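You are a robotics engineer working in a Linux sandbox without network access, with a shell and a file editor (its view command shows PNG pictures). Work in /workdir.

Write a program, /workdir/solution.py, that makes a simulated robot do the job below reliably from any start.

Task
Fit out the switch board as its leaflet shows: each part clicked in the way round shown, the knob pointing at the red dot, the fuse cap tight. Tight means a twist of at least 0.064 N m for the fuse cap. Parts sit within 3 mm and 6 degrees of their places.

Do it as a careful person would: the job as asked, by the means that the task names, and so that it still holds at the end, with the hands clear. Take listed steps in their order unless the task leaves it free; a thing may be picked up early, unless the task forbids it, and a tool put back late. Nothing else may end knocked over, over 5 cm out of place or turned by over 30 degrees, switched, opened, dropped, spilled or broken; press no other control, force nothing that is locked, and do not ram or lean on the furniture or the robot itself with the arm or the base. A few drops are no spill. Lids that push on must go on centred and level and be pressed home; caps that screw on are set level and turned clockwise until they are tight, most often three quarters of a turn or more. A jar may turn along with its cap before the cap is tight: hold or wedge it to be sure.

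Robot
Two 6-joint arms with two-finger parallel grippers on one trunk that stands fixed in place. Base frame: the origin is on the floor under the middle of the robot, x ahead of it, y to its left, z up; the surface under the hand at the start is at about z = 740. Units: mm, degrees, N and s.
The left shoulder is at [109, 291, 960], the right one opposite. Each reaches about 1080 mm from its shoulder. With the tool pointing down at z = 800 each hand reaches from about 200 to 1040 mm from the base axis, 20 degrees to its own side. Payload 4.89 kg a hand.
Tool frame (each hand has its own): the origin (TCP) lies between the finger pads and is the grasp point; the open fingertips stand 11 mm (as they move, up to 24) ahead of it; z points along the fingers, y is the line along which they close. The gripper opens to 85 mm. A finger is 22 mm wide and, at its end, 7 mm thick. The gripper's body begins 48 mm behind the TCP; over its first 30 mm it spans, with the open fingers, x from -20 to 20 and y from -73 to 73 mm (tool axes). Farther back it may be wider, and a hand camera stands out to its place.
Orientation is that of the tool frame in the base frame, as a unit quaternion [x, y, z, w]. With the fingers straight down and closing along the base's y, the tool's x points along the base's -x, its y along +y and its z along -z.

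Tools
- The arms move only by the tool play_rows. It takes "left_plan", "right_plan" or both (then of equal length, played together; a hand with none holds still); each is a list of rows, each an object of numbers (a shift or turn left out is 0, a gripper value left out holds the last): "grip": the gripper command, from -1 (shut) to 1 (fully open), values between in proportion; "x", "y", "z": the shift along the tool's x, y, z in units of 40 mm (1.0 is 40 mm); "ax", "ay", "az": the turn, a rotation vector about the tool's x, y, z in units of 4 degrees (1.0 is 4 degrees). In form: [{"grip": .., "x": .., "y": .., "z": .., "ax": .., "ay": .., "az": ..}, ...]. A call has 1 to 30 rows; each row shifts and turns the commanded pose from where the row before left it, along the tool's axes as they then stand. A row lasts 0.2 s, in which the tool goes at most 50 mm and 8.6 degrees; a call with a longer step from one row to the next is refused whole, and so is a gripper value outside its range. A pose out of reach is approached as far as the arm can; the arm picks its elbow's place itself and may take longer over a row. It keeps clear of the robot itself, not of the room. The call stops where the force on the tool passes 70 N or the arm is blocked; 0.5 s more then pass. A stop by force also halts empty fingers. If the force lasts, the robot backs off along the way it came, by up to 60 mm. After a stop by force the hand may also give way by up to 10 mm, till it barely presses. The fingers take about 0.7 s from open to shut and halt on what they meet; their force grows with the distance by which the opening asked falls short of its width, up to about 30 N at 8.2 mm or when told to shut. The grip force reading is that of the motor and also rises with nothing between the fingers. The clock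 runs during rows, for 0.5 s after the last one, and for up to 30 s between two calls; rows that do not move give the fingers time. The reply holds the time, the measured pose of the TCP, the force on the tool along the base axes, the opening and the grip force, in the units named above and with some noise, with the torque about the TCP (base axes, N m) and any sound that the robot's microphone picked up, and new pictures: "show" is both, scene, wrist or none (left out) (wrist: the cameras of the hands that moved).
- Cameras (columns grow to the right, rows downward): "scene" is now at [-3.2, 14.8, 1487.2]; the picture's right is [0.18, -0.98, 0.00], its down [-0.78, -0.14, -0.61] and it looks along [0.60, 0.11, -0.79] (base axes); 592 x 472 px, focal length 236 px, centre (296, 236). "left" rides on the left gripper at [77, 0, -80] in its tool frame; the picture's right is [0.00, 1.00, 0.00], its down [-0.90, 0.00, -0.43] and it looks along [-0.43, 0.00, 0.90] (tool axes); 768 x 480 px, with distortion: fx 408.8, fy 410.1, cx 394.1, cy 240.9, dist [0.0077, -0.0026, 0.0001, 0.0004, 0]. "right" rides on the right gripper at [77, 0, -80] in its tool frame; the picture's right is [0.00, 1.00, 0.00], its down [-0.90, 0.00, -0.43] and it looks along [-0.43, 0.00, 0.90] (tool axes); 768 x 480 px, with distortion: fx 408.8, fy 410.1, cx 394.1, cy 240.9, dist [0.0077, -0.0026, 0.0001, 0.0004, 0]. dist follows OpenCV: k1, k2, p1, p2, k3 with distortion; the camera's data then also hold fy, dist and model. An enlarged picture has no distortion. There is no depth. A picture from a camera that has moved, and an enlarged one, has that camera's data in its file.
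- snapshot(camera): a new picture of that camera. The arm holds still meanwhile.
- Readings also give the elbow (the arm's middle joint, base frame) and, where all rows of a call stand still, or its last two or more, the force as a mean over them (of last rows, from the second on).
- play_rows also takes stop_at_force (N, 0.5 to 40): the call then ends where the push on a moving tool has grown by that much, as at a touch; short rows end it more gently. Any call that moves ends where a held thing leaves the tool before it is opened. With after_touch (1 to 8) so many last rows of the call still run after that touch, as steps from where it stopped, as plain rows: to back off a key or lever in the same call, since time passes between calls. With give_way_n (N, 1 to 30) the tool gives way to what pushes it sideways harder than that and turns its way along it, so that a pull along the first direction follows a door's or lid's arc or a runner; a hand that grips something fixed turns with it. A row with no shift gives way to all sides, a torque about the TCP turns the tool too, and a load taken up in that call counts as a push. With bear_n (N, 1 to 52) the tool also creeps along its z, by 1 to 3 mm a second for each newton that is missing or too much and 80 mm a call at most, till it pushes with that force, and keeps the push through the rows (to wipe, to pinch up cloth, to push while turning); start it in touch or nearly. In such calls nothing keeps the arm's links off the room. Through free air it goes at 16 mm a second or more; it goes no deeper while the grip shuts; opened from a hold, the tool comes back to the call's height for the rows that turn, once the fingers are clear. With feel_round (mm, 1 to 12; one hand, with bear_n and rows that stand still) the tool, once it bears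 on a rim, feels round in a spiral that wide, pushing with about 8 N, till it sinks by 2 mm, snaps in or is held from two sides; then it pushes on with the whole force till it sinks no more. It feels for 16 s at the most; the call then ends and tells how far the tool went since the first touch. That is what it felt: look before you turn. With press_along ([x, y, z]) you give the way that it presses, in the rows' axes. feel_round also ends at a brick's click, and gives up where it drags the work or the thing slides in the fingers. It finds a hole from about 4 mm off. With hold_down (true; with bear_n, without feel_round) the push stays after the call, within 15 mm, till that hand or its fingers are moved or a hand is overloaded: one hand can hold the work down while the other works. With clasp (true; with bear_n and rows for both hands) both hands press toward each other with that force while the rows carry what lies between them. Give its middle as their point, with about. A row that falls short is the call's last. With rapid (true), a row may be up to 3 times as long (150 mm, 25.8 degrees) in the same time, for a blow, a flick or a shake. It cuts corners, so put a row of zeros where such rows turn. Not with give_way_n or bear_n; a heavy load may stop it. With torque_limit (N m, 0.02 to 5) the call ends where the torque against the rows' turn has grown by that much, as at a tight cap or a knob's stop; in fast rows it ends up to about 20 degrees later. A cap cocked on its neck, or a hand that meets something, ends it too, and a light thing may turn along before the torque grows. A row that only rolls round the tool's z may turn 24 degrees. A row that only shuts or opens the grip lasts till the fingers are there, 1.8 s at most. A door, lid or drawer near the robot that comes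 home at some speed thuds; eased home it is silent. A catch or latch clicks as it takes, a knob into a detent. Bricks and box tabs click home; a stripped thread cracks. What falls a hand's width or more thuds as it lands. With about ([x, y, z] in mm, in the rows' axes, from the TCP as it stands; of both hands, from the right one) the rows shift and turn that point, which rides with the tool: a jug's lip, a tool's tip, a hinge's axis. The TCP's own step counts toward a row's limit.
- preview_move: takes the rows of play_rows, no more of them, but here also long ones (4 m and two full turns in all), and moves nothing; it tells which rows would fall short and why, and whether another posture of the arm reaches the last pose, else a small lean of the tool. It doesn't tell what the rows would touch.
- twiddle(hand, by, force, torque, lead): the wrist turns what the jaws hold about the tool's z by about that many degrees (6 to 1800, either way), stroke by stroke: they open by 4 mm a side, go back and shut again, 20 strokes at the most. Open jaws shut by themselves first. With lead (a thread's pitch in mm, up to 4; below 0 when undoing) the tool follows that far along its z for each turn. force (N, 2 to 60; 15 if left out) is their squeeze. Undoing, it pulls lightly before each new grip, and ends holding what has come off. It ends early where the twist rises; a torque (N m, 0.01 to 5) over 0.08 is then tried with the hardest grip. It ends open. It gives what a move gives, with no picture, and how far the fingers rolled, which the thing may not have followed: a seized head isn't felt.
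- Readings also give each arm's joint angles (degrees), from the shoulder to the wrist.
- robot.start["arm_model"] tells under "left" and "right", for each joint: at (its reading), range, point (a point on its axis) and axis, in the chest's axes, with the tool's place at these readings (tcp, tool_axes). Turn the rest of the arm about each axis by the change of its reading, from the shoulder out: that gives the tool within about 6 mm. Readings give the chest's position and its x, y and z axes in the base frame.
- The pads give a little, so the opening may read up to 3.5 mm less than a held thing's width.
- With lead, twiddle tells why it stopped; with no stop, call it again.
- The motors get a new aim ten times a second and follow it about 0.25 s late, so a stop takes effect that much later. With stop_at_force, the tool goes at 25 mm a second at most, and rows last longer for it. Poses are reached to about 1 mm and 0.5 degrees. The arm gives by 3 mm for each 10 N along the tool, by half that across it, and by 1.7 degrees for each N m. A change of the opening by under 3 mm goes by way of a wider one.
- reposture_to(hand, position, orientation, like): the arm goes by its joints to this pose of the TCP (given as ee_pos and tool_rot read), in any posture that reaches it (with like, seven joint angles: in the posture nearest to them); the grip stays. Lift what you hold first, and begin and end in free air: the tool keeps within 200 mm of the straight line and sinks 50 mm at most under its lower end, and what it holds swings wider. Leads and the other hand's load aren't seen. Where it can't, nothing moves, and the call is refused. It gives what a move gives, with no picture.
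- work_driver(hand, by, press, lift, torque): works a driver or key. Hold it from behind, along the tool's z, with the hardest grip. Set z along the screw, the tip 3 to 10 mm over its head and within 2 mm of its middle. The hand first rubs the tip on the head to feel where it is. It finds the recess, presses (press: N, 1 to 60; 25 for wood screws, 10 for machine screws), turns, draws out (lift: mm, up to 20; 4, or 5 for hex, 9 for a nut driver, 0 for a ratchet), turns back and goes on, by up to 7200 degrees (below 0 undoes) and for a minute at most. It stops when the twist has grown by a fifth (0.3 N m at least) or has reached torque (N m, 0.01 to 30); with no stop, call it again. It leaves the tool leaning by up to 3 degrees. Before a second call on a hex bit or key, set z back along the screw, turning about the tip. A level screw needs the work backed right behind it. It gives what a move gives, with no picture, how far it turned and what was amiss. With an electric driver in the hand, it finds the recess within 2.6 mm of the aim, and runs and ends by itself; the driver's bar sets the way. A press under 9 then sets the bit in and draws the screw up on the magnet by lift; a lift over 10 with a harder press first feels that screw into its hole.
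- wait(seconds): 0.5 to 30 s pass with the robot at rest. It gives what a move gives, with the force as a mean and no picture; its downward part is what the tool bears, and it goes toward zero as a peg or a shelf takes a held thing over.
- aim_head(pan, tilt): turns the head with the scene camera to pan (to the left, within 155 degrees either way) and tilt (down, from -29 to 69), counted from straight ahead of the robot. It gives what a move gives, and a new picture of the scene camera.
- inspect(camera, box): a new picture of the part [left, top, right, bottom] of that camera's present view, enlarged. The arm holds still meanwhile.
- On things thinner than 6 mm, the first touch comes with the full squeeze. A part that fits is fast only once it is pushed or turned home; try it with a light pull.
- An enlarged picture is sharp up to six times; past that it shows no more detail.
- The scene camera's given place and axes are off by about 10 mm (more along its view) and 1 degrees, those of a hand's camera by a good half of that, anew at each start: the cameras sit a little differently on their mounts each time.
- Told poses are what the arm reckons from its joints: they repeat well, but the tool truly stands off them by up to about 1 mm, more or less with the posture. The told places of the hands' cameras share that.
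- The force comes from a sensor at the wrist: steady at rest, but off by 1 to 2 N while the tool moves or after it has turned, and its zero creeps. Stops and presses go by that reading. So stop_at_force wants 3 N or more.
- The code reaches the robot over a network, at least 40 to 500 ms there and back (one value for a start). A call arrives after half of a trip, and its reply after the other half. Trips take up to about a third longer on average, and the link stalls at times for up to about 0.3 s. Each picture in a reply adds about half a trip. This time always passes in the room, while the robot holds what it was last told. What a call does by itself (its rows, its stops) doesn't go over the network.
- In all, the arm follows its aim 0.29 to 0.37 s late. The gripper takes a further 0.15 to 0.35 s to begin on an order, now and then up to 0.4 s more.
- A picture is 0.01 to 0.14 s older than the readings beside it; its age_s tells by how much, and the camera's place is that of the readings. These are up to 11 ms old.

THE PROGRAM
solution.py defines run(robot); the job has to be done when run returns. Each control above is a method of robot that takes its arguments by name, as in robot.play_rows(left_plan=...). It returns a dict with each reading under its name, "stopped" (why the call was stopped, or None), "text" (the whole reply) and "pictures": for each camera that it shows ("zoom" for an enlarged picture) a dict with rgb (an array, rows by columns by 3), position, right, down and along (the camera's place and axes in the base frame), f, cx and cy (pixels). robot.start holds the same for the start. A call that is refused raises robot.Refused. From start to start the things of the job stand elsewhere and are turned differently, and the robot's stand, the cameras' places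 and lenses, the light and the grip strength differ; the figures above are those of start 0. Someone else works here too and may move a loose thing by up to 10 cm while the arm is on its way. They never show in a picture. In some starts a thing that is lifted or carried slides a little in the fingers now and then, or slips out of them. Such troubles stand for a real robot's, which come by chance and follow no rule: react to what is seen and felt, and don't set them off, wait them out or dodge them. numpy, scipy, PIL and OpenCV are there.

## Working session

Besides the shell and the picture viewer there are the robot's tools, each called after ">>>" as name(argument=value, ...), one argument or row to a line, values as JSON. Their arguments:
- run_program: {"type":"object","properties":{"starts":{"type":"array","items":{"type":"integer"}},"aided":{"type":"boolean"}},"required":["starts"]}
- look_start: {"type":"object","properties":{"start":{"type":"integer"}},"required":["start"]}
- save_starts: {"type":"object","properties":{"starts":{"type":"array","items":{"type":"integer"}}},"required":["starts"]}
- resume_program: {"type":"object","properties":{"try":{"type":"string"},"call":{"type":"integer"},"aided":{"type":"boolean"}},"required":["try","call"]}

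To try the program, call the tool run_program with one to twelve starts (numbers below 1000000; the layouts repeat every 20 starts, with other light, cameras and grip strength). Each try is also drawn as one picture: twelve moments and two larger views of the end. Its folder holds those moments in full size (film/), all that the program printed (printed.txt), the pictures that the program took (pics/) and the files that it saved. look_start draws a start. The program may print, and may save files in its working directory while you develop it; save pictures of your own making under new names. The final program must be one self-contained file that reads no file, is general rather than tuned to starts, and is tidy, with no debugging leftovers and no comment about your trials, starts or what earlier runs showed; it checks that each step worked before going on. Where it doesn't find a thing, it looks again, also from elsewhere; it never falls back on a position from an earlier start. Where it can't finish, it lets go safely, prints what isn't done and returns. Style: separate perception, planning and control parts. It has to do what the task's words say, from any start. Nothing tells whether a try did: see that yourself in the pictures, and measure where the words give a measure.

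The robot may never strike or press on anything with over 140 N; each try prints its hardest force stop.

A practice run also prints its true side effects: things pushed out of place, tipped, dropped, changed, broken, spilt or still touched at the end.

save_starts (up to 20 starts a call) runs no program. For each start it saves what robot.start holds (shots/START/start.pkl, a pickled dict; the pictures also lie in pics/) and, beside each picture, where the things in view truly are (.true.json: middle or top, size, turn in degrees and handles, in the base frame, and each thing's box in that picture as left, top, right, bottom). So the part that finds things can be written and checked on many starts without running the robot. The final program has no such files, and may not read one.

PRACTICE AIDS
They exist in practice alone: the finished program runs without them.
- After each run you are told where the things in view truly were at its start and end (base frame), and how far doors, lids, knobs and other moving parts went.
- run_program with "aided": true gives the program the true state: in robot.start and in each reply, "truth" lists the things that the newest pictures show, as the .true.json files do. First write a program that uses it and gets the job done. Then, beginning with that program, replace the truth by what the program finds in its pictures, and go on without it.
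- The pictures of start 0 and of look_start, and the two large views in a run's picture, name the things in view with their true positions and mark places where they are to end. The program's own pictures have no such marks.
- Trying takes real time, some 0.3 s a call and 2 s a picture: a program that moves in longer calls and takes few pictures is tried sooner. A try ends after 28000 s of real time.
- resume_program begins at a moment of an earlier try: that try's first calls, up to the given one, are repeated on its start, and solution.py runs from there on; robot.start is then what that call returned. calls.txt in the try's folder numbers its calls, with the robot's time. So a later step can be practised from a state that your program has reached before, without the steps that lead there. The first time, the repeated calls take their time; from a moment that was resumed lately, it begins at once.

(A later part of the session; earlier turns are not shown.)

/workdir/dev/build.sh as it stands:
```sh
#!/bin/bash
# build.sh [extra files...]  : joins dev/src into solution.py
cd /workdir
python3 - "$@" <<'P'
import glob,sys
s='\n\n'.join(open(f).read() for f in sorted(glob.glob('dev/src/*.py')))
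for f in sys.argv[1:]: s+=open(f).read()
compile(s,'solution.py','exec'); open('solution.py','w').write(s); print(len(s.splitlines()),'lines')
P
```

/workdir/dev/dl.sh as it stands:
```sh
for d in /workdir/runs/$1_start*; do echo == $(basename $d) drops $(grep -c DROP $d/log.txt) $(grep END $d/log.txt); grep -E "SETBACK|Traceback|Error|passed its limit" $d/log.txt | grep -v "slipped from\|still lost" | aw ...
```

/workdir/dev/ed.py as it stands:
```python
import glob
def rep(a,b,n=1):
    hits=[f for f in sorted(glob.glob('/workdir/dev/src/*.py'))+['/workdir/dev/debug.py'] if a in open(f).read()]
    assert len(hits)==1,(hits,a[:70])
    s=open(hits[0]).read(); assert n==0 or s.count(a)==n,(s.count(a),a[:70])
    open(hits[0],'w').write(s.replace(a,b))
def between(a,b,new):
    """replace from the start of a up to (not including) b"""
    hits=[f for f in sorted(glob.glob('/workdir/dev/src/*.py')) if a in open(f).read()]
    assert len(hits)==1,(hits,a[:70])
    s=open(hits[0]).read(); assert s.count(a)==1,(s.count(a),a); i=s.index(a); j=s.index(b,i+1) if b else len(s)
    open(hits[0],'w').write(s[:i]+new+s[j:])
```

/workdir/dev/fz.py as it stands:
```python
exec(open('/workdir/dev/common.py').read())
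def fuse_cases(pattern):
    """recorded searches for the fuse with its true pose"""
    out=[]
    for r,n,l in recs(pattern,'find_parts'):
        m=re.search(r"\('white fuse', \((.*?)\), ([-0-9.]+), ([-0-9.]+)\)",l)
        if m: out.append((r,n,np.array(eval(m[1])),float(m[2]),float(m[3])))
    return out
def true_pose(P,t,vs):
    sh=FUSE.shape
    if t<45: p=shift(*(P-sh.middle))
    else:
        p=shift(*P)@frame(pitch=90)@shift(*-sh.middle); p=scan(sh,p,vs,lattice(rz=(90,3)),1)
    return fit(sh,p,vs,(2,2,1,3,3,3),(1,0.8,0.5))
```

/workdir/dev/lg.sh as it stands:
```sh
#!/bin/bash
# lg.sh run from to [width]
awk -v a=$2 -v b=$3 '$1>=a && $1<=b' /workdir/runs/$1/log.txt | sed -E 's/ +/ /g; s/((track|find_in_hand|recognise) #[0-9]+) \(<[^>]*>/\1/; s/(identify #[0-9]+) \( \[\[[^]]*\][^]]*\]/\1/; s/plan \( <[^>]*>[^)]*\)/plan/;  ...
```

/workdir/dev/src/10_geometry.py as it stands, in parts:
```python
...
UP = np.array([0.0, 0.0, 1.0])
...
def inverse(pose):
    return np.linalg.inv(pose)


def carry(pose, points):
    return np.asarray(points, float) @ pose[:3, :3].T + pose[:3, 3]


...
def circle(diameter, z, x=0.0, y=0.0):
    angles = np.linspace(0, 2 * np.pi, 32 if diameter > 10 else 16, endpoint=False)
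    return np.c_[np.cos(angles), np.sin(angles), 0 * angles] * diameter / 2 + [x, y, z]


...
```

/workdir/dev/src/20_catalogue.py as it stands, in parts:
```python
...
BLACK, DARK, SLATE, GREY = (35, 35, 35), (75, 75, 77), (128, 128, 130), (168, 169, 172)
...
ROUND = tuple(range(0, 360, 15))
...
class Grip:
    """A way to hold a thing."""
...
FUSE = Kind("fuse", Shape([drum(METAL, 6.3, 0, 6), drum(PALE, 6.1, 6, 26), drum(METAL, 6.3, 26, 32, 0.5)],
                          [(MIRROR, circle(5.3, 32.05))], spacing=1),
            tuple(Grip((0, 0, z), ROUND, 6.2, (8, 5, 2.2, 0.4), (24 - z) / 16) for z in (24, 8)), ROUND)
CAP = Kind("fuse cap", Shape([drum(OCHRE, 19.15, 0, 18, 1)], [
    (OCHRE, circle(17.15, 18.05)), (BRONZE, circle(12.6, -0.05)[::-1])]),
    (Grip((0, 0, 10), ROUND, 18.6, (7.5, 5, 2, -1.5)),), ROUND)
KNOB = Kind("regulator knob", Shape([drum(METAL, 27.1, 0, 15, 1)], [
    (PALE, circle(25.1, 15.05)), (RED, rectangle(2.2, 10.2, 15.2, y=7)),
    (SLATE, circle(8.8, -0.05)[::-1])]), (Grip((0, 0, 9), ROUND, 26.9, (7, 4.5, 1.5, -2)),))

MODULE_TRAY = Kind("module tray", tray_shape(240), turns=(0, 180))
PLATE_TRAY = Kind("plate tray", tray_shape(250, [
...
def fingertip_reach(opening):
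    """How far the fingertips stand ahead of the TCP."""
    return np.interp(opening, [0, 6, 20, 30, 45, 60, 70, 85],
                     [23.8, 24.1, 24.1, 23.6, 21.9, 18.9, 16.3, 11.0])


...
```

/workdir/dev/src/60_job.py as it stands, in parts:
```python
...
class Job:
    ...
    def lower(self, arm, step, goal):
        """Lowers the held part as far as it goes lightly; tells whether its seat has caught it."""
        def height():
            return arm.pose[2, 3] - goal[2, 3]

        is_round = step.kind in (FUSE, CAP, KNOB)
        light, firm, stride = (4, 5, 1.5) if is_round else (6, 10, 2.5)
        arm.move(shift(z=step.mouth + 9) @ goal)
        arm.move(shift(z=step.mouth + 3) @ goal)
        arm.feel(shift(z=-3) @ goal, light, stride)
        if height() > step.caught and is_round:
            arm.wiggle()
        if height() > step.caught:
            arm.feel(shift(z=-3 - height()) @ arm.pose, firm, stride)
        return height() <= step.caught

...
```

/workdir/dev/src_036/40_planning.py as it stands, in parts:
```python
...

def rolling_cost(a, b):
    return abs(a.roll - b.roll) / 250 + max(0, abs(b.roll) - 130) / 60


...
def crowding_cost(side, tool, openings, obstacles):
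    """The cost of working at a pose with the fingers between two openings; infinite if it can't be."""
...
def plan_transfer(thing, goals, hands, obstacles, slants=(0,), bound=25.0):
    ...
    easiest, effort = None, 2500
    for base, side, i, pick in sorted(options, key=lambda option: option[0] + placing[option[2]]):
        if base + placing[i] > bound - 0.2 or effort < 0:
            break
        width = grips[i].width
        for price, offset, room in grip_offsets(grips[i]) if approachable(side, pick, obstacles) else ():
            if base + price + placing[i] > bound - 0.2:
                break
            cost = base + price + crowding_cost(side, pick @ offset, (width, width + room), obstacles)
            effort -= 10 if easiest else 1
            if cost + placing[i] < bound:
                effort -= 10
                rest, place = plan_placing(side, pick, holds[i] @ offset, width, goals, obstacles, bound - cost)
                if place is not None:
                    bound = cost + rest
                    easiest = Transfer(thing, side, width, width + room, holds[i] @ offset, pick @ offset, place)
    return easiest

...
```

```bash
cd /workdir && python3 - <<'E'
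exec(open('dev/ed.py').read())
rep('''    (SLATE, circle(8.8, -0.05)[::-1])]), (Grip((0, 0, 9), ROUND, 26.9, (7, 4.5, 1.5, -2)),))
''','''    (SLATE, circle(8.8, -0.05)[::-1])]), (Grip((0, 0, 9), ROUND, 26.9, (7, 4.5, 1.5, -2)),))
CYLINDERS = (FUSE, CAP, KNOB)
''')
rep("is_round = step.kind in (FUSE, CAP, KNOB)","is_round = step.kind in CYLINDERS")
rep('''def rolling_cost(a, b):
''','''def slipping_cost(kind, hold, width):
    """The cost of pads that fall short of a cylinder's axis, and so may squeeze it out."""
    x, _, z = carry(inverse(hold), np.arange(kind.shape.height)[:, None] * UP).T
    return 10 * (kind in CYLINDERS and not (z[np.abs(x) < 9] < fingertip_reach(width) - 1.6).any())


def rolling_cost(a, b):
''')
rep('''            cost = base + price + crowding_cost(side, pick @ offset, (width, width + room), obstacles)
''','''            cost = base + price + slipping_cost(thing.kind, holds[i] @ offset, width)
            cost += crowding_cost(side, pick @ offset, (width, width + room), obstacles)
''')
rep("26.9, (7, 4.5, 1.5, -2))","26.9, (7, 4.5, 1.7, -2))")
E
cat dev/t60.py; time python3 dev/t60.py 2>&1 | cut -c1-200 | tail -30
```

```text
exec(open('/workdir/dev/fz.py').read())
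seen=set(); hands={s:rest_pose(s) for s in (1,-1)}
def DT(T):
    if not T: return None
    loc=inverse(T.hold); return f's{T.side} lean {angle_between(T.pick[:3,2],-UP):.0f}/{angle_between(T.place[:3,2],-UP):.0f} o{T.opening} tip {carry(T.hold,(0,0,24.1)).round(1)}'
for r,n,P,y,t in fuse_cases('03[18]_*'):
    a=rec(r,n); sc,views,wanted,low,high=a[:5]
    if t<45 or wanted[0] is not FUSE or tuple(P) in seen or not ((low<=P[:2]).all() and (P[:2]<=high).all()): continue
    for v in views: v.covers=sc.fixtures
    vs=best_views(views,P+10*UP)
    if not vs: continue
    seen.add(tuple(P)); p=true_pose(P,t,vs); sc.parts=[q for q in sc.parts if q.kind is not FUSE and q.score>.5]
    if t==90: p=frame((*P[:2],floor_under(P,sc.fixtures)),bearing(p[:3,2]))@resting(FUSE.shape,90)
    f=Thing(FUSE,p); t0=time.process_time()
    print(r,P,t,[DT(plan_transfer(f,g,hands,sc.obstacles(),sl)) for g,sl in ((seats(STEPS[11],sc.board,19),(0,)),(resting_places(FUSE,sc,0),SLANTS),(resting_places(FUSE,sc,88),SLANTS))],'%.0f'%(time.process_time()-t0))
031_start43 [ 548. -278.  747.] 90.0 [None, None, None] 16
038_start40 [ 540. -182.  747.] 90.0 [None, None, 's-1 lean 0/2 o18.2 tip [ 2.2  0.  24. ]'] 11
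038_start41 [630. -12. 810.] 90.0 [None, None, 's-1 lean 0/2 o18.2 tip [ 2.2  0.  24. ]'] 27
038_start41 [505. -36. 743.] 90.0 [None, None, 's-1 lean 0/2 o18.2 tip [ 2.2  0.  24. ]'] 9
038_start41 [445.  24. 743.] 90.0 [None, None, 's-1 lean 0/2 o18.2 tip [ 2.2  0.  24. ]'] 7
038_start41 [506. -16. 743.] 90.0 [None, None, 's-1 lean 0/2 o18.2 tip [ 2.2  0.  24. ]'] 10
038_start41 [426.   3. 743.] 90.0 [None, None, 's-1 lean 0/2 o18.2 tip [ 2.2  0.  24. ]'] 7
038_start42 [632. -37. 810.] 85.0 [None, None, 's-1 lean 1/2 o18.2 tip [ 0.4  0.  24. ]'] 31
038_start43 [ 594. -180.  747.] 90.0 [None, None, 's-1 lean 0/2 o12.2 tip [2.2 0.  4. ]'] 10
038_start44 [622. -56. 743.] 90.0 [None, None, 's-1 lean 0/2 o18.2 tip [ 2.2  0.  24. ]'] 15
038_start45 [ 654. -117.  743.] 90.0 [None, None, 's-1 lean 0/2 o18.2 tip [ 2.2  0.  24. ]'] 3
real	2m31.712s
user	2m31.206s
sys	0m0.412s
```

```bash
cd /workdir && python3 - <<'E'
exec(open('dev/ed.py').read())
between('''    x, _, z = carry(inverse(hold), np.arange(kind.shape.height)''','''def rolling_cost''','''    corners = carry(hold, [(x, 0, z) for x in (-11, 11) for z in (0, fingertip_reach(width))])
    across = corners @ np.cross(hold[:3, 1], UP)
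    return 10 * (kind in CYLINDERS and min(across.max(), -across.min()) < 1.9)


''')
rep("26.9, (7, 4.5, 1.7, -2))","26.9, (7, 4.5, 2, -2))")
E
time python3 dev/t60.py 2>&1 | cut -c1-200 | tail -30
```

```text
031_start43 [ 548. -278.  747.] 90.0 [None, None, None] 16
038_start40 [ 540. -182.  747.] 90.0 ['s-1 lean 45/45 o18.2 tip [-5.4  0.  18.1]', 's-1 lean 45/45 o18.2 tip [-5.4  0.  18.1]', 's-1 lean 0/2 o18.2 tip [ 2.2  0.  24. ]'] 2
038_start41 [630. -12. 810.] 90.0 ['s-1 lean 45/45 o18.2 tip [-5.4  0.  18.1]', 's-1 lean 45/45 o18.2 tip [-5.4  0.  18.1]', 's-1 lean 0/2 o18.2 tip [ 2.2  0.  24. ]'] 4
038_start41 [505. -36. 743.] 90.0 [None, None, 's-1 lean 0/2 o18.2 tip [ 2.2  0.  24. ]'] 9
038_start41 [445.  24. 743.] 90.0 ['s-1 lean 45/45 o18.2 tip [-5.4  0.  18.1]', 's-1 lean 45/45 o18.2 tip [-5.4  0.  18.1]', 's-1 lean 0/2 o18.2 tip [ 2.2  0.  24. ]'] 2
038_start41 [506. -16. 743.] 90.0 [None, None, 's-1 lean 0/2 o18.2 tip [ 2.2  0.  24. ]'] 9
038_start41 [426.   3. 743.] 90.0 ['s-1 lean 45/45 o18.2 tip [-5.4  0.  18.1]', 's-1 lean 45/45 o18.2 tip [-5.4  0.  18.1]', 's-1 lean 0/2 o18.2 tip [ 2.2  0.  24. ]'] 1
038_start42 [632. -37. 810.] 85.0 [None, None, 's-1 lean 1/2 o18.2 tip [ 0.4  0.  24. ]'] 32
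038_start43 [ 594. -180.  747.] 90.0 [None, None, 's-1 lean 0/2 o12.2 tip [2.2 0.  4. ]'] 10
038_start44 [622. -56. 743.] 90.0 [None, None, 's-1 lean 0/2 o18.2 tip [ 2.2  0.  24. ]'] 16
038_start45 [ 654. -117.  743.] 90.0 [None, None, 's-1 lean 0/2 o18.2 tip [ 2.2  0.  24. ]'] 3
real	1m52.370s
user	1m51.766s
sys	0m0.385s
```

```bash
cd /workdir && dev/build.sh dev/debug.py dev/drops2.py
```

```text
2357 lines
```

>>> run_program(
  starts=[46,50,42,52,53,54],
  aided=true,
)

```text
start 46: the program ran to its end; ended at 1495 s after 621 calls; force stops 0; side effects: none; picture: runs/040_start46/film.png
truly, at the start (base frame, mm): mounting panel middle [640.0, 63.0, 768.0], turned -88.0 degrees; white fuse middle [530.0, -215.0, 760.0], turned -96.0 degrees; light switch middle [518.0, 424.0, 762.0], turned -177.0 degrees; light switch middle [540.0, 313.0, 762.0], turned -90.0 degrees; light switch middle [624.0, 367.0, 762.0], turned -90.0 degrees; light switch middle [624.0, 260.0, 762.0], turned -90.0 degrees; fan regulator middle [710.0, 385.0, 764.0], turned -90.0 degrees; fuse holder middle [635.0, 413.0, 763.0], turned -106.0 degrees; indicator lamp middle [432.0, 255.0, 757.0], turned -40.0 degrees; power switch middle [624.0, 313.0, 762.0], turned -90.0 degrees; socket module middle [710.0, 295.0, 760.0], turned -90.0 degrees; blank module middle [660.0, 519.0, 756.0], turned 50.0 degrees; fuse cap middle [494.0, -318.0, 753.0], turned 82.0 degrees; face plate middle [644.0, -197.0, 757.0], turned -98.0 degrees; regulator knob middle [515.0, -136.0, 751.0], turned 27.0 degrees; white parts tray middle [628.0, 340.0, 747.0], turned -90.0 degrees
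truly, at the end (base frame, mm): mounting panel middle [640.0, 63.0, 768.0], turned -88.0 degrees; light switch middle [675.0, 53.0, 793.0], turned -88.0 degrees; light switch middle [674.0, 98.0, 793.0], turned -88.0 degrees; light switch middle [675.0, 76.0, 793.0], turned -88.0 degrees; light switch middle [673.0, 121.0, 793.0], turned -88.0 degrees; fan regulator middle [676.0, 20.0, 795.0], turned -88.0 degrees; fuse holder middle [603.0, 118.0, 794.0], turned -88.0 degrees; indicator lamp middle [604.0, 96.0, 792.0], turned -88.0 degrees; power switch middle [605.0, 73.0, 793.0], turned -88.0 degrees; socket module middle [605.0, 40.0, 791.0], turned -89.0 degrees; blank module middle [607.0, 6.0, 791.0], turned 92.0 degrees; fuse cap middle [603.0, 118.0, 816.0], turned -177.0 degrees; face plate middle [640.0, 63.0, 801.0], turned -88.0 degrees; regulator knob middle [676.0, 20.0, 815.0], turned -88.0 degrees; green duster middle [548.0, 604.0, 753.0], its own corners [[502.0, 544.0, 746.0], [515.0, 552.0, 753.0], [489.0, 569.0, 747.0], [545.0, 537.0, 753.0]], 29% lying open; yellow cloth middle [568.0, -502.0, 759.0], its own corners [[665.0, -576.0, 741.0], [621.0, -481.0, 741.0], [455.0, -411.0, 741.0], [594.0, -498.0, 787.0]], 27% lying open
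All parts are fitted, the fuse cap is tight and the knob points at the red dot.

start 50: the program ran to its end; ended at 1788 s after 634 calls; force stops 0; side effects: none; picture: runs/040_start50/film.png
truly, at the start (base frame, mm): mounting panel middle [778.0, 73.0, 768.0], turned -91.0 degrees; white fuse middle [685.0, -228.0, 760.0], turned -90.0 degrees; light switch middle [677.0, 421.0, 762.0], turned -168.0 degrees; light switch middle [687.0, 345.0, 762.0], turned 10.0 degrees; light switch middle [774.0, 367.0, 762.0], turned -90.0 degrees; light switch middle [774.0, 260.0, 762.0], turned -90.0 degrees; fan regulator middle [954.0, 387.0, 760.0], turned -117.0 degrees; fuse holder middle [711.0, 280.0, 763.0], turned -41.0 degrees; indicator lamp middle [514.0, 236.0, 757.0], turned -12.0 degrees; power switch middle [774.0, 313.0, 762.0], turned -90.0 degrees; socket module middle [862.0, 405.0, 760.0], turned 81.0 degrees; blank module middle [800.0, 434.0, 760.0], turned 75.0 degrees; fuse cap middle [506.0, -253.0, 749.0], turned 127.0 degrees; face plate middle [820.0, -228.0, 760.0], turned -90.0 degrees; regulator knob middle [536.0, -79.0, 747.0], turned 153.0 degrees; white parts tray middle [778.0, 340.0, 747.0], turned -90.0 degrees
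truly, at the end (base frame, mm): mounting panel middle [778.0, 73.0, 768.0], turned -91.0 degrees; light switch middle [813.0, 61.0, 793.0], turned -91.0 degrees; light switch middle [813.0, 106.0, 793.0], turned -91.0 degrees; light switch middle [813.0, 83.0, 793.0], turned -91.0 degrees; light switch middle [814.0, 128.0, 793.0], turned -91.0 degrees; fan regulator middle [812.0, 27.0, 795.0], turned -91.0 degrees; fuse holder middle [743.0, 129.0, 794.0], turned -91.0 degrees; indicator lamp middle [743.0, 107.0, 792.0], turned -91.0 degrees; power switch middle [743.0, 84.0, 793.0], turned -90.0 degrees; socket module middle [742.0, 50.0, 791.0], turned -91.0 degrees; blank module middle [743.0, 17.0, 791.0], turned 89.0 degrees; face plate middle [778.0, 73.0, 801.0], turned -90.0 degrees; regulator knob middle [812.0, 27.0, 815.0], turned -91.0 degrees; green duster middle [698.0, 604.0, 753.0], its own corners [[652.0, 544.0, 746.0], [665.0, 552.0, 753.0], [639.0, 569.0, 747.0], [695.0, 537.0, 753.0]], 29% lying open; yellow cloth middle [718.0, -502.0, 759.0], its own corners [[815.0, -576.0, 741.0], [771.0, -481.0, 741.0], [605.0, -411.0, 741.0], [744.0, -498.0, 787.0]], 27% lying open
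All parts are fitted, the fuse cap is tight and the knob points at the red dot.

start 42: the program ran to its end; ended at 2497 s after 851 calls; force stops 0; side effects: none; picture: runs/040_start42/film.png
truly, at the start (base frame, mm): mounting panel middle [629.0, 22.0, 768.0], turned -178.0 degrees; white fuse middle [520.0, -230.0, 760.0], turned -91.0 degrees; light switch middle [421.0, 457.0, 758.0], turned -70.0 degrees; light switch middle [557.0, 311.0, 762.0], turned -90.0 degrees; light switch middle [647.0, 366.0, 762.0], turned -20.0 degrees; light switch middle [624.0, 260.0, 762.0], turned -90.0 degrees; fan regulator middle [516.0, 494.0, 760.0], turned -70.0 degrees; fuse holder middle [359.0, 233.0, 759.0], turned 102.0 degrees; indicator lamp middle [641.0, 527.0, 757.0], turned -82.0 degrees; power switch middle [624.0, 313.0, 762.0], turned -90.0 degrees; socket module middle [707.0, 177.0, 756.0], turned 19.0 degrees; blank module middle [558.0, 176.0, 756.0], turned -65.0 degrees; fuse cap middle [501.0, -268.0, 753.0], turned 158.0 degrees; face plate middle [697.0, -295.0, 760.0], turned 2.0 degrees; regulator knob middle [505.0, -135.0, 751.0], turned -17.0 degrees; white parts tray middle [628.0, 340.0, 747.0], turned -90.0 degrees
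truly, at the end (base frame, mm): mounting panel middle [629.0, 22.0, 768.0], turned -178.0 degrees; light switch middle [619.0, -14.0, 793.0], turned -178.0 degrees; light switch middle [642.0, -13.0, 793.0], turned -178.0 degrees; light switch middle [664.0, -12.0, 793.0], turned -178.0 degrees; light switch middle [686.0, -12.0, 793.0], turned -178.0 degrees; fan regulator middle [585.0, -15.0, 795.0], turned -178.0 degrees; fuse holder middle [684.0, 59.0, 794.0], turned -178.0 degrees; indicator lamp middle [662.0, 58.0, 792.0], turned 2.0 degrees; power switch middle [639.0, 57.0, 793.0], turned -178.0 degrees; socket module middle [605.0, 56.0, 791.0], turned -179.0 degrees; blank module middle [572.0, 55.0, 791.0], turned 2.0 degrees; fuse cap middle [684.0, 59.0, 817.0], turned 159.0 degrees; face plate middle [629.0, 22.0, 801.0], turned 2.0 degrees; regulator knob middle [585.0, -91.0, 753.0], turned -158.0 degrees; green duster middle [548.0, 604.0, 753.0], its own corners [[502.0, 544.0, 746.0], [515.0, 552.0, 753.0], [489.0, 569.0, 747.0], [545.0, 537.0, 753.0]], 29% lying open; yellow cloth middle [568.0, -502.0, 759.0], its own corners [[665.0, -576.0, 741.0], [621.0, -481.0, 741.0], [455.0, -411.0, 741.0], [594.0, -498.0, 787.0]], 27% lying open
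All parts are fitted, the fuse cap is tight and the knob points at the red dot.

start 52: the program ran to its end; ended at 1662 s after 611 calls; force stops 0; side effects: none; picture: runs/040_start52/film.png
truly, at the start (base frame, mm): mounting panel middle [714.0, 56.0, 768.0], turned -94.0 degrees; white fuse middle [583.0, -225.0, 760.0], turned -90.0 degrees; light switch middle [625.0, 491.0, 758.0], turned 86.0 degrees; light switch middle [563.0, 325.0, 762.0], turned 35.0 degrees; light switch middle [674.0, 367.0, 762.0], turned -90.0 degrees; light switch middle [674.0, 260.0, 762.0], turned -90.0 degrees; fan regulator middle [757.0, 485.0, 760.0], turned -12.0 degrees; fuse holder middle [558.0, 94.0, 759.0], turned -143.0 degrees; indicator lamp middle [693.0, 421.0, 761.0], turned -151.0 degrees; power switch middle [674.0, 313.0, 762.0], turned -90.0 degrees; socket module middle [787.0, 318.0, 760.0], turned 8.0 degrees; blank module middle [435.0, 226.0, 756.0], turned 155.0 degrees; fuse cap middle [446.0, -317.0, 749.0], turned -23.0 degrees; face plate middle [788.0, -274.0, 760.0], turned 91.0 degrees; regulator knob middle [587.0, -186.0, 751.0], turned 56.0 degrees; white parts tray middle [678.0, 340.0, 747.0], turned -90.0 degrees
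truly, at the end (base frame, mm): mounting panel middle [714.0, 56.0, 768.0], turned -94.0 degrees; light switch middle [748.0, 42.0, 793.0], turned -94.0 degrees; light switch middle [751.0, 87.0, 793.0], turned -94.0 degrees; light switch middle [750.0, 64.0, 793.0], turned -94.0 degrees; light switch middle [753.0, 109.0, 793.0], turned -94.0 degrees; fan regulator middle [746.0, 8.0, 795.0], turned -94.0 degrees; fuse holder middle [683.0, 114.0, 794.0], turned -94.0 degrees; indicator lamp middle [681.0, 92.0, 792.0], turned -94.0 degrees; power switch middle [680.0, 69.0, 793.0], turned -94.0 degrees; socket module middle [677.0, 35.0, 791.0], turned -94.0 degrees; blank module middle [676.0, 2.0, 791.0], turned 86.0 degrees; fuse cap middle [683.0, 114.0, 816.0], turned -50.0 degrees; face plate middle [714.0, 56.0, 801.0], turned 86.0 degrees; regulator knob middle [678.0, -80.0, 754.0], turned -3.0 degrees; green duster middle [598.0, 604.0, 753.0], its own corners [[552.0, 544.0, 746.0], [565.0, 552.0, 753.0], [539.0, 569.0, 747.0], [595.0, 537.0, 753.0]], 29% lying open; yellow cloth middle [618.0, -502.0, 759.0], its own corners [[715.0, -576.0, 741.0], [671.0, -481.0, 741.0], [505.0, -411.0, 741.0], [644.0, -498.0, 787.0]], 27% lying open
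All parts are fitted, the fuse cap is tight and the knob points at the red dot.

start 53: the program ran to its end; ended at 1510 s after 605 calls; force stops 0; side effects: none; picture: runs/040_start53/film.png
truly, at the start (base frame, mm): mounting panel middle [622.0, 55.0, 768.0], turned -91.0 degrees; white fuse middle [529.0, -236.0, 760.0], turned -92.0 degrees; light switch middle [410.0, 371.0, 758.0], turned 85.0 degrees; light switch middle [569.0, 317.0, 762.0], turned 28.0 degrees; light switch middle [646.0, 359.0, 762.0], turned -106.0 degrees; light switch middle [602.0, 248.0, 762.0], turned -83.0 degrees; fan regulator middle [386.0, 305.0, 760.0], turned -168.0 degrees; fuse holder middle [742.0, 306.0, 763.0], turned 50.0 degrees; indicator lamp middle [466.0, 167.0, 757.0], turned 102.0 degrees; power switch middle [624.0, 313.0, 762.0], turned -90.0 degrees; socket module middle [481.0, 493.0, 756.0], turned 78.0 degrees; blank module middle [688.0, 289.0, 760.0], turned -10.0 degrees; fuse cap middle [549.0, -313.0, 753.0], turned -76.0 degrees; face plate middle [724.0, -311.0, 760.0], turned -99.0 degrees; regulator knob middle [530.0, -193.0, 751.0], turned -54.0 degrees; white parts tray middle [628.0, 340.0, 747.0], turned -90.0 degrees
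truly, at the end (base frame, mm): mounting panel middle [622.0, 54.0, 768.0], turned -91.0 degrees; light switch middle [657.0, 42.0, 793.0], turned -92.0 degrees; light switch middle [658.0, 87.0, 793.0], turned -91.0 degrees; light switch middle [657.0, 65.0, 793.0], turned -91.0 degrees; light switch middle [658.0, 110.0, 793.0], turned -91.0 degrees; fan regulator middle [656.0, 9.0, 795.0], turned -91.0 degrees; fuse holder middle [588.0, 111.0, 794.0], turned -91.0 degrees; indicator lamp middle [588.0, 89.0, 792.0], turned 89.0 degrees; power switch middle [587.0, 66.0, 793.0], turned -91.0 degrees; socket module middle [586.0, 33.0, 791.0], turned -91.0 degrees; blank module middle [586.0, -1.0, 791.0], turned -91.0 degrees; fuse cap middle [588.0, 111.0, 816.0], turned 117.0 degrees; face plate middle [622.0, 54.0, 801.0], turned -91.0 degrees; regulator knob middle [656.0, 9.0, 814.0], turned -92.0 degrees; green duster middle [548.0, 604.0, 753.0], its own corners [[502.0, 544.0, 746.0], [515.0, 552.0, 753.0], [489.0, 569.0, 747.0], [545.0, 537.0, 753.0]], 29% lying open; yellow cloth middle [568.0, -502.0, 759.0], its own corners [[665.0, -576.0, 741.0], [621.0, -481.0, 741.0], [455.0, -411.0, 741.0], [594.0, -498.0, 787.0]], 27% lying open
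All parts are fitted, the fuse cap is tight and the knob points at the red dot.

start 54: the program ran to its end; ended at 1842 s after 676 calls; force stops 0; side effects: none; picture: runs/040_start54/film.png
truly, at the start (base frame, mm): mounting panel middle [736.0, -74.0, 768.0], turned -1.0 degrees; white fuse middle [633.0, -325.0, 760.0], turned -90.0 degrees; light switch middle [625.0, 311.0, 762.0], turned 52.0 degrees; light switch middle [537.0, 211.0, 758.0], turned -61.0 degrees; light switch middle [724.0, 267.0, 762.0], turned -90.0 degrees; light switch middle [724.0, 160.0, 762.0], turned -90.0 degrees; fan regulator middle [441.0, 291.0, 760.0], turned 118.0 degrees; fuse holder middle [565.0, -74.0, 759.0], turned 176.0 degrees; indicator lamp middle [724.0, 82.0, 751.0], turned 107.0 degrees; power switch middle [713.0, 211.0, 762.0], turned 172.0 degrees; socket module middle [519.0, 98.0, 756.0], turned -94.0 degrees; blank module middle [761.0, 392.0, 756.0], turned 57.0 degrees; fuse cap middle [595.0, -474.0, 749.0], turned -6.0 degrees; face plate middle [795.0, -386.0, 760.0], turned -77.0 degrees; regulator knob middle [502.0, -237.0, 747.0], turned -29.0 degrees; white parts tray middle [728.0, 240.0, 747.0], turned -90.0 degrees
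truly, at the end (base frame, mm): mounting panel middle [735.0, -73.0, 768.0], turned -1.0 degrees; light switch middle [747.0, -39.0, 793.0], turned 0.0 degrees; light switch middle [725.0, -38.0, 793.0], turned -1.0 degrees; light switch middle [702.0, -38.0, 793.0], turned -1.0 degrees; light switch middle [680.0, -38.0, 793.0], turned -1.0 degrees; fan regulator middle [781.0, -39.0, 795.0], turned -1.0 degrees; fuse holder middle [679.0, -108.0, 794.0], turned -1.0 degrees; indicator lamp middle [701.0, -108.0, 792.0], turned -1.0 degrees; power switch middle [724.0, -109.0, 793.0], turned -1.0 degrees; socket module middle [757.0, -109.0, 791.0], turned 0.0 degrees; blank module middle [791.0, -109.0, 791.0], turned -1.0 degrees; fuse cap middle [679.0, -108.0, 816.0], turned -175.0 degrees; face plate middle [735.0, -73.0, 801.0], turned -1.0 degrees; regulator knob middle [781.0, -39.0, 814.0], turned -1.0 degrees; yellow cloth middle [669.0, -601.0, 759.0], its own corners [[765.0, -675.0, 741.0], [721.0, -581.0, 741.0], [555.0, -510.0, 741.0], [694.0, -597.0, 787.0]], 27% lying open; green duster middle [648.0, 504.0, 753.0], its own corners [[602.0, 444.0, 746.0], [615.0, 452.0, 753.0], [589.0, 469.0, 747.0], [645.0, 437.0, 753.0]], 29% lying open
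All parts are fitted, the fuse cap is tight and the knob points at the red dot.
```

```bash
cd /workdir && bash dev/dl.sh 040; dev/lg.sh 040_start52 520 611 230 | grep -v "track\|confirm_board\|find_board" | cut -c1-230 | tail -48
```

```text
== 040_start42 drops 7 851 2496.7 END 14 11 0 cpu 1136
75   the fingers shut to 0.0 mm on the light switch
384   the fuse is not where it was seen [395.3 -79.3 743.1]
665   no fuse cap is to be found
774   the regulator knob is not where it was seen [646.1 -17.2 822.6]
812   no regulator knob is to be found
850   the fingers cannot get at the regulator knob [969.5 275.2 747.1]
850   GAVE UP the fingers cannot get at the regulator knob
== 040_start46 drops 8 621 1494.6 END 14 12 0 cpu 429
349   no fuse is to be found
386   no fuse is to be found
386   GAVE UP no fuse is to be found
== 040_start50 drops 7 634 1788.0 END 14 12 0 cpu 456
201   the fingers shut to 0.0 mm on the blank module
304   the fingers shut to 0.0 mm on the fuse
342   the fingers cannot get at the fuse [ 654.2 -272.8 747.1]
377   the fuse is not where it was seen [946. 135.7 756. ]
419   no fuse is to be found
419   GAVE UP no fuse is to be found
== 040_start52 drops 8 611 1662.1 END 14 11 0 cpu 570
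584   no regulator knob is to be found
610   no regulator knob is to be found
610   GAVE UP no regulator knob is to be found
== 040_start53 drops 8 605 1510.0 END 14 12 0 cpu 431
144   the indicator lamp is not where it was seen [466.3 166. 757. ]
285   the fuse is not where it was seen [ 529.4 -235.4 759.9]
303   the fingers shut to 0.0 mm on the fuse
== 040_start54 drops 9 676 1841.8 END 14 12 0 cpu 666
319   the fuse is not where it was seen [ 633.9 -324.9 760. ]
363   the fingers cannot get at the fuse [ 667.6 -194.5 743.1]
382   the fingers cannot get at the fuse [ 667.4 -194.6 743.1]
437   the fuse is not where it was seen [ 633.9 -324.9 760. ]
444   the fingers cannot get at the fuse [ 910.1 -155.7 756. ]
462   the fingers cannot get at the fuse [ 910.9 -146.5 756. ]
519   no fuse is to be found
519   GAVE UP no fuse is to be found
525 find_parts #108 -> (<regulator knob [ 618.1 -150.7 744. ] y26.9 t0.0 s0.94>) TRUE {('regulator knob', (618.0, -151.0, 751.0), 28.0, 0)} cpu1.2
525 >> fit_part ( regulator knob)
525 plan -> (T(regulator knob s-1 w26.9 o38.9 [[ 618.1 -150.7 769.8] y56.9 t0.0] [[746.4 8.7 838.7] y-63.9 t0.0]) True) 
527 recognise #109 v129) -> <regulator knob [ 618.7 -150.9 744. ] y27.6 t0.0 s1.01> TRUE regulator knob d[0.7 0.1 0.5] y28.0 t0 chkTrue 
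527 plan -> (T(regulator knob s-1 w26.9 o38.9 [[ 618.7 -150.9 769.8] y57.6 t0.0] [[746.4 8.7 838.7] y-63.9 t0.0]) True) 
529 feel (R [[ 618.7 -150.9 769.8] y57.6 t0.0] 5) -> False at [-0. -0.5 -0.6] [-0.1 -0.1 0.2] F[0.3, -0.6, -0.2] 
530 grasp (R <regulator knob [-0.4 0. 25.2] y30.0 t180.0 s1.00> 26.90) -> None 26.7 
531 DROP 10 27
532 SETBACK the regulator knob slipped from the grip [ 640.7 -124.2 787.3]
532 >> recover ( )
539 find_in_seat #111 (regulator knob <P [713.7 55.5 740.1] y-93.9 t0.1 s0.68> (v130 v131 v132)) -> None 
539 find_parts #112 -> () TRUE {('regulator knob', (678.0, -80.0, 754.0), -3.0, 90)} cpu14.5
545 find_parts #114 -> (<regulator knob [677.9 -72. 753.5] y-93.8 t90.0 s0.58> <regulator knob [666.7 27.6 820.6] y89.7 t90.0 s0.41>) TRUE {('regulator knob', (678.0, -80.0, 754.0), -3.0, 90)} cpu36.7
545 >> fit_part ( regulator knob)
545 >> inspect ( <regulator knob [666.7 27.6 820.6] y89.7 t90.0 s0.41> 0.42)
551 find_parts #115 -> () TRUE {('regulator knob', (678.0, -80.0, 754.0), -3.0, 90)} cpu30.5
551 identify #116 (v138 v136 v137) (20 20 0.02 0.01 0.01 20)) -> <regulator knob [666.8 28. 820.5] y90.0 t90.0 s0.20> TRUE socket module d[-10.2 -14.5 29.5] y-94.0 t0 
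551 identify #117 (v138 v136 v137) (20 20 6 5 5 20)) -> <regulator knob [667. 28.2 818.2] y88.2 t91.3 s0.28> TRUE socket module d[-10.3 -14.2 27. ] y-94.0 t0 
551 >> inspect ( <regulator knob [677.9 -72. 753.5] y-93.8 t90.0 s0.58> 0.42)
555 find_parts #118 -> () TRUE {('regulator knob', (678.0, -80.0, 754.0), -3.0, 90)} cpu14.5
555 identify #119 (v140 v139) (20 20 0.02 0.01 0.01 20)) -> <regulator knob [678.3 -72.1 753.6] y-92.7 t90.0 s0.40> TRUE regulator knob d[-0. 0.4 -0.4] y-3.0 t90 
555 identify #120 (v140 v139) (20 20 6 5 5 20)) -> <regulator knob [678.2 -72.1 754.1] y-92.5 t90.2 s0.41> TRUE regulator knob d[-0.1 0.4 0.1] y-3.0 t90 
555 >> inspect ( <blank module [670.6 280.7 744. ] y-269.7 t0.0 s0.32> 0.42)
562 find_parts #121 -> () TRUE {('regulator knob', (678.0, -80.0, 754.0), -3.0, 90)} cpu4.3
562 identify #122 (v141 v143 v142) (20 20 0.02 0.01 0.01 20)) -> None 
562 identify #123 (v141 v143 v142) (20 20 6 5 5 20)) -> None 
584 find_parts #124 -> () TRUE {('regulator knob', (678.0, -80.0, 754.0), -3.0, 90)} cpu94.8
584 SETBACK no regulator knob is to be found
584 >> recover ( )
588 find_parts #125 -> () TRUE {('regulator knob', (678.0, -80.0, 754.0), -3.0, 90)} cpu14.7
588 >> fit_part ( regulator knob)
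610 find_parts #126 -> () TRUE {('regulator knob', (678.0, -80.0, 754.0), -3.0, 90)} cpu99.5
610 SETBACK no regulator knob is to be found
610 SETBACK GAVE UP no regulator knob is to be found
611 END 14 11 0 cpu 570
```

View /workdir/runs/040_start52/film.png

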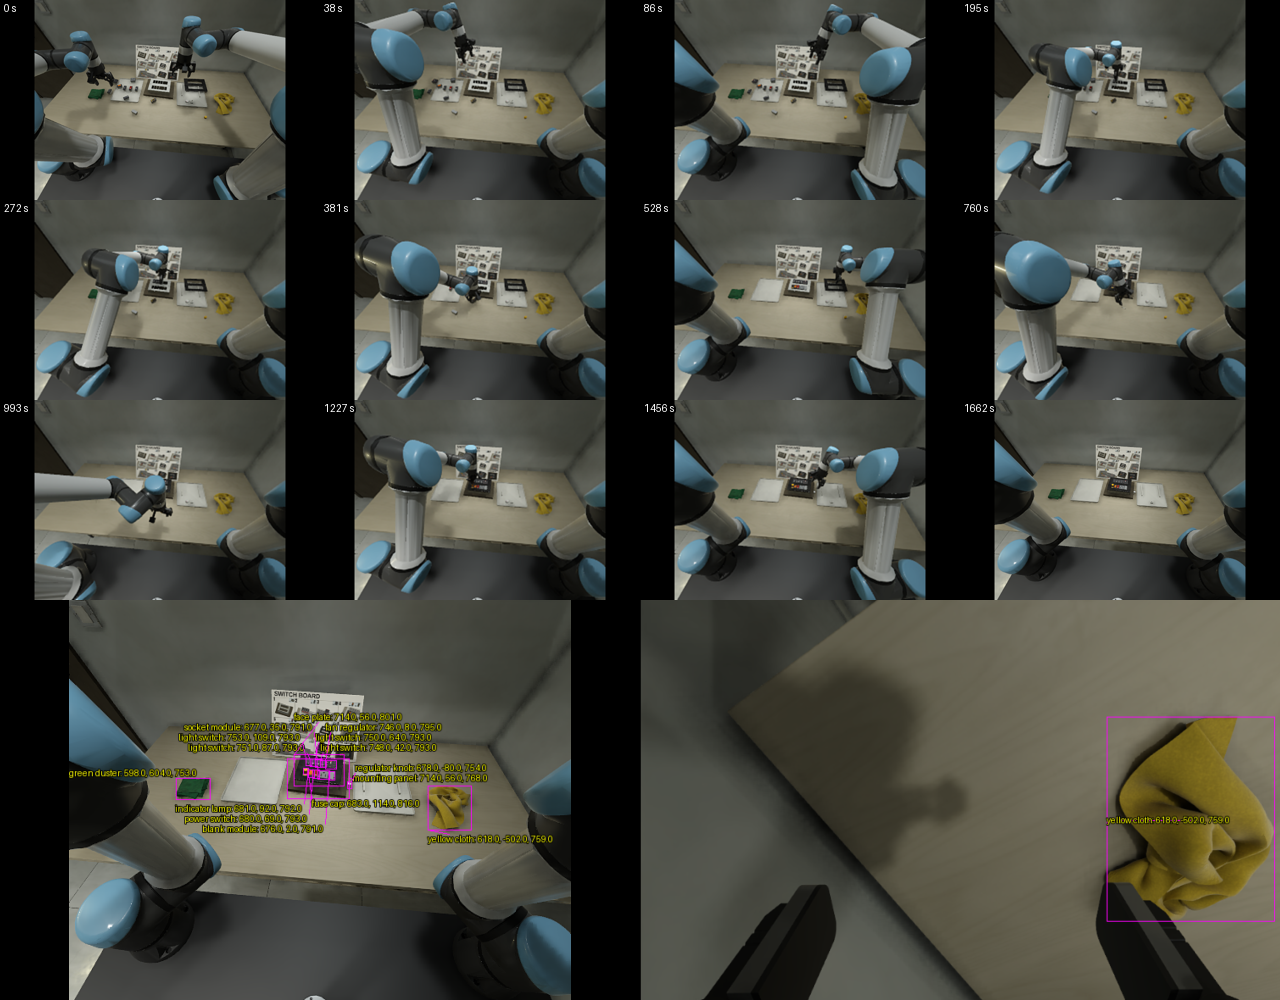

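```bash
cd /workdir && f(){ dev/lg.sh $1 $2 $3 400 | grep -v "track\|confirm_board\|find_board\|recover\|fit_part\|find_in_seat" | sed -E "s/\('(fuse holder|fuse cap|regulator knob)', \([^)]*\)[^)]*\),? ?//g; s/<(regulator knob|fuse cap) [^>]*> ?//g; s/\(v[0-9 v]*\) \([0-9. ]*\)\)//" | cut -c1-200; }; f 040_start46 296 386 | tail -24; echo; f 040_start50 280 380 | tail -30; echo;  f 040_start54 345 400 | tail -16
```

```text
317 identify #61  -> <fuse [502.2 112.9 743.1] y44.5 t90.0 s0.15> TRUE white fuse d[-2.4 1.2 0.1] y134.0 t90 
317 identify #62  -> <fuse [501.8 113. 743.9] y43.6 t94.4 s0.19> TRUE white fuse d[-2.6 0.9 -0.3] y134.0 t90 
317 >> inspect ( 0.42)
324 find_parts #63 -> () TRUE {('white fuse', (516.0, 123.0, 743.0), 134.0, 90), } cpu8.5
324 identify #64  -> TRUE fuse cap d[ 154.9 -195.8 -4. ] y82.0 t0 
324 identify #65  -> TRUE fuse cap d[ 155.1 -195.7 -4.1] y82.0 t0 
345 find_parts #66 -> (<fuse [504.2 112.2 743.1] y41.1 t90.0 s0.71> ) TRUE {('white fuse', (516.0, 123.0, 743.0), 134.0, 90), } cpu9.4
345 >> inspect ( <fuse [504.2 112.2 743.1] y41.1 t90.0 s0.71> 0.30)
349 find_parts #67 -> () TRUE {('white fuse', (516.0, 123.0, 743.0), 134.0, 90), } cpu1.2
349 identify #68  -> <fuse [502.3 113.2 743.1] y44.1 t90.0 s0.18> TRUE white fuse d[-2.2 1.4 0.1] y134.0 t90 
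349 identify #69  -> <fuse [502.3 113.4 743.4] y43.8 t91.9 s0.20> TRUE white fuse d[-2.1 1.4 -0.2] y134.0 t90 
349 SETBACK no fuse is to be found
356 find_parts #71 -> (<fuse [504.8 111.5 743.2] y46.7 t90.0 s0.69>) TRUE {('white fuse', (516.0, 123.0, 743.0), 134.0, 90), } cpu1.1
356 >> inspect ( <fuse [504.8 111.5 743.2] y46.7 t90.0 s0.69> 0.42)
360 find_parts #72 -> () TRUE {('white fuse', (516.0, 123.0, 743.0), 134.0, 90), } cpu1.1
360 identify #73  -> <fuse [502.3 113. 743.2] y44.6 t90.0 s0.20> TRUE white fuse d[-2.3 1.2 0.2] y134.0 t90 
360 identify #74  -> <fuse [502.2 113.2 743.9] y43.9 t93.9 s0.21> TRUE white fuse d[-2.2 1.3 -0.2] y134.0 t90 
382 find_parts #75 -> (<fuse [504.2 112.7 743.2] y41.9 t90.0 s0.75> ) TRUE {('white fuse', (516.0, 123.0, 743.0), 134.0, 90), } cpu14.1
382 >> inspect ( <fuse [504.2 112.7 743.2] y41.9 t90.0 s0.75> 0.30)
386 find_parts #76 -> () TRUE {('white fuse', (516.0, 123.0, 743.0), 134.0, 90), } cpu1.2
386 identify #77  -> <fuse [501.9 113. 743.2] y44.1 t90.0 s0.21> TRUE white fuse d[-2.6 1.2 0.2] y134.0 t90 
386 identify #78  -> <fuse [501.9 113.1 743.4] y43.9 t92.9 s0.18> TRUE white fuse d[-2.5 1.2 -0.4] y134.0 t90 
386 SETBACK no fuse is to be found
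386 SETBACK GAVE UP no fuse is to be found

293 recognise #47 v67) -> <fuse [ 681. -234.7 744. ] y-97.2 t0.0 s0.35> TRUE white fuse d[27. 38.3 13. ] y-145.0 t90 chkFalse 
293 >> inspect ( <fuse [ 681. -234.7 744. ] y-97.2 t0.0 s0.35>)
299 find_parts #48 -> (<fuse [ 684.4 -227.4 744. ] y-89.9 t0.0 s0.55>) TRUE {('white fuse', (654.0, -273.0, 747.0), -145.0, 90), } cpu7.8
299 identify #49  -> <fuse [ 676.9 -235.3 744. ] y-96.1 t0.0 s0.21> TRUE white fuse d[22.9 37.7 13. ] y-145.0 t90 
299 identify #50  -> <fuse [ 677.8 -235.6 741.1] y-96.1 t2.1 s0.26> TRUE white fuse d[23.2 37.5 10. ] y-145.0 t90 
299 plan -> (T(fuse s-1 w6.2 o18.2 [[ 684.4 -227.4 784.1] y60.1 t0.0] [[743.5 129.2 848.2] y59.3 t0.1]) True) 
301 recognise #51 v71) -> <fuse [ 680.9 -234.6 744. ] y-99.6 t0.0 s0.39> TRUE white fuse d[26.9 38.4 13. ] y-145.0 t90 chkTrue 
301 plan -> (T(fuse s-1 w6.2 o18.2 [[ 680.9 -234.6 784.1] y65.4 t0.0] [[743.5 129.2 848.2] y59.3 t0.1]) True) 
303 feel (R [[ 680.9 -234.6 784.1] y65.4 t0.0] 5) -> False at [-0.5 0.2 0.3] [ 0.2 -0. 0.3] F[-0.6, 0.0, 0.4] 
304 SETBACK the fingers shut to 0.0 mm on the fuse
312 find_parts #52 -> () TRUE {('white fuse', (654.0, -273.0, 747.0), -145.0, 90), } cpu3.8
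333 find_parts #53 -> (<fuse [961.2 125.1 740. ] y-5.3 t0.0 s0.50> <fuse [ 679.2 -243.4 760.1] y-257.1 t90.0 s0.31>) TRUE {('white fuse', (654.0, -273.0, 747.0), -145.0, 90), } cpu57.9
333 >> inspect ( <fuse [961.2 125.1 740. ] y-5.3 t0.0 s0.50> 0.30)
335 find_parts #54 -> () TRUE {('white fuse', (654.0, -273.0, 747.0), -145.0, 90), } cpu1.2
335 identify #55  -> <fuse [961.5 125. 740. ] y-13.9 t0.0 s0.40> TRUE light switch d[147.5 -3. -37. ] y-91.0 t0 
335 identify #56  -> <fuse [960.6 124.9 740.9] y-11.7 t0.2 s0.34> TRUE light switch d[146.6 -3.2 -36.1] y-91.0 t0 
335 >> inspect ( <fuse [ 679.2 -243.4 760.1] y-257.1 t90.0 s0.31> 0.30)
342 find_parts #57 -> (<fuse [ 663.4 -285.9 747.1] y-235.2 t90.0 s0.37>) TRUE {('white fuse', (654.0, -273.0, 747.0), -145.0, 90), } cpu6.4
342 identify #58  -> <fuse [ 671.2 -246.9 760.1] y-269.8 t90.0 s-0.31> TRUE white fuse d[17.1 42.1 13.1] y-145.0 t90 
342 identify #59  -> <fuse [ 671.4 -246.7 759.4] y-269.5 t90.1 s-0.32> TRUE white fuse d[17.3 42.3 12.4] y-145.0 t90 
342 SETBACK the fingers cannot get at the fuse [ 654.2 -272.8 747.1]
348 find_parts #60 -> (<fuse [ 662.5 -285.9 747.1] y-234.3 t90.0 s0.43>) TRUE {('white fuse', (654.0, -273.0, 747.0), -145.0, 90), } cpu9.0
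348 >> inspect ( <fuse [ 662.5 -285.9 747.1] y-234.3 t90.0 s0.43> 0.42)
354 find_parts #61 -> () TRUE {('white fuse', (654.0, -273.0, 747.0), -145.0, 90), } 
354 identify #62  -> <fuse [ 661.6 -287. 747.1] y-233.4 t90.0 s0.13> TRUE white fuse d[-2. -1.1 0.1] y-145.0 t90 
354 identify #63  -> <fuse [ 661.7 -286.8 746.7] y-233.3 t90.7 s0.14> TRUE white fuse d[-1.9 -0.9 -0.5] y-145.0 t90 
375 find_parts #64 -> (<fuse [960.6 125.8 740. ] y11.7 t0.0 s0.58> <fuse [958.4 174. 740. ] y-10.2 t0.0 s0.49> <fuse [946. 135.7 740. ] y-16.2 t0.0 s0.41>) TRUE {('white fuse', (654.0, -273.0, 747.0),
375 plan -> (T(fuse s1 w6.2 o18.2 [[934.1 136. 777.5] y-1.2 t15.0] [[591.3 69.9 777.5] y-15.0 t15.0]) False) cpu21.8
377 recognise #65 v105) -> None chkNone 
377 SETBACK the fuse is not where it was seen [946. 135.7 756. ]

376 identify #82  -> None 
376 identify #83  -> None 
376 >> inspect ( <fuse [ 683.1 -197.8 743.1] y-191.9 t90.0 s0.65> 0.42)
382 find_parts #84 -> (<fuse [ 651.5 -192.2 743.1] y-8.5 t90.0 s0.51>) TRUE {('white fuse', (667.0, -194.0, 743.0), 81.0, 90), } cpu3.5
382 identify #85  -> <fuse [ 683.2 -196.9 743.1] y-188.4 t90.0 s0.54> TRUE white fuse d[ 0.4 -0.6 0.1] y81.0 t90 
382 identify #86  -> <fuse [ 683.3 -197.2 742.5] y-188.7 t90.5 s0.56> TRUE white fuse d[ 0.5 -0.8 -0.6] y81.0 t90 
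382 SETBACK the fingers cannot get at the fuse [ 667.4 -194.6 743.1]
389 find_parts #88 -> (<fuse [ 683.2 -197.5 743.1] y-190.5 t90.0 s0.69> <fuse [663.1 -56.7 813.2] y13.1 t90.0 s0.41>) TRUE {('white fuse', (667.0, -194.0, 743.0), 81.0, 90), } cpu8.9
389 >> inspect ( <fuse [663.1 -56.7 813.2] y13.1 t90.0 s0.41> 0.42)
395 find_parts #89 -> () TRUE {('white fuse', (667.0, -194.0, 743.0), 81.0, 90), } cpu9.1
395 identify #90  -> <fuse [669.9 -58.7 813.1] y-0.8 t90.0 s-0.32> TRUE fuse holder d[ 6.9 49. 19.1] y-1.0 t0 
395 identify #91  -> <fuse [670.3 -57.9 810.4] y-2.6 t85.3 s-0.34> TRUE fuse holder d[ 7.2 49.4 17.7] y-1.0 t0 
395 >> inspect ( <fuse [ 683.2 -197.5 743.1] y-190.5 t90.0 s0.69> 0.42)
399 find_parts #92 -> (<fuse [ 651.6 -192.1 743.2] y-8.8 t90.0 s0.53>) TRUE {('white fuse', (667.0, -194.0, 743.0), 81.0, 90), } cpu3.5
399 identify #93  -> <fuse [ 683.4 -197. 743.2] y-189.0 t90.0 s0.53> TRUE white fuse d[ 0.6 -0.5 0.2] y81.0 t90 
399 identify #94  -> <fuse [ 683.6 -196.9 744.1] y-188.7 t91.9 s0.58> TRUE white fuse d[ 0.8 -0.5 0.6] y81.0 t90 
```

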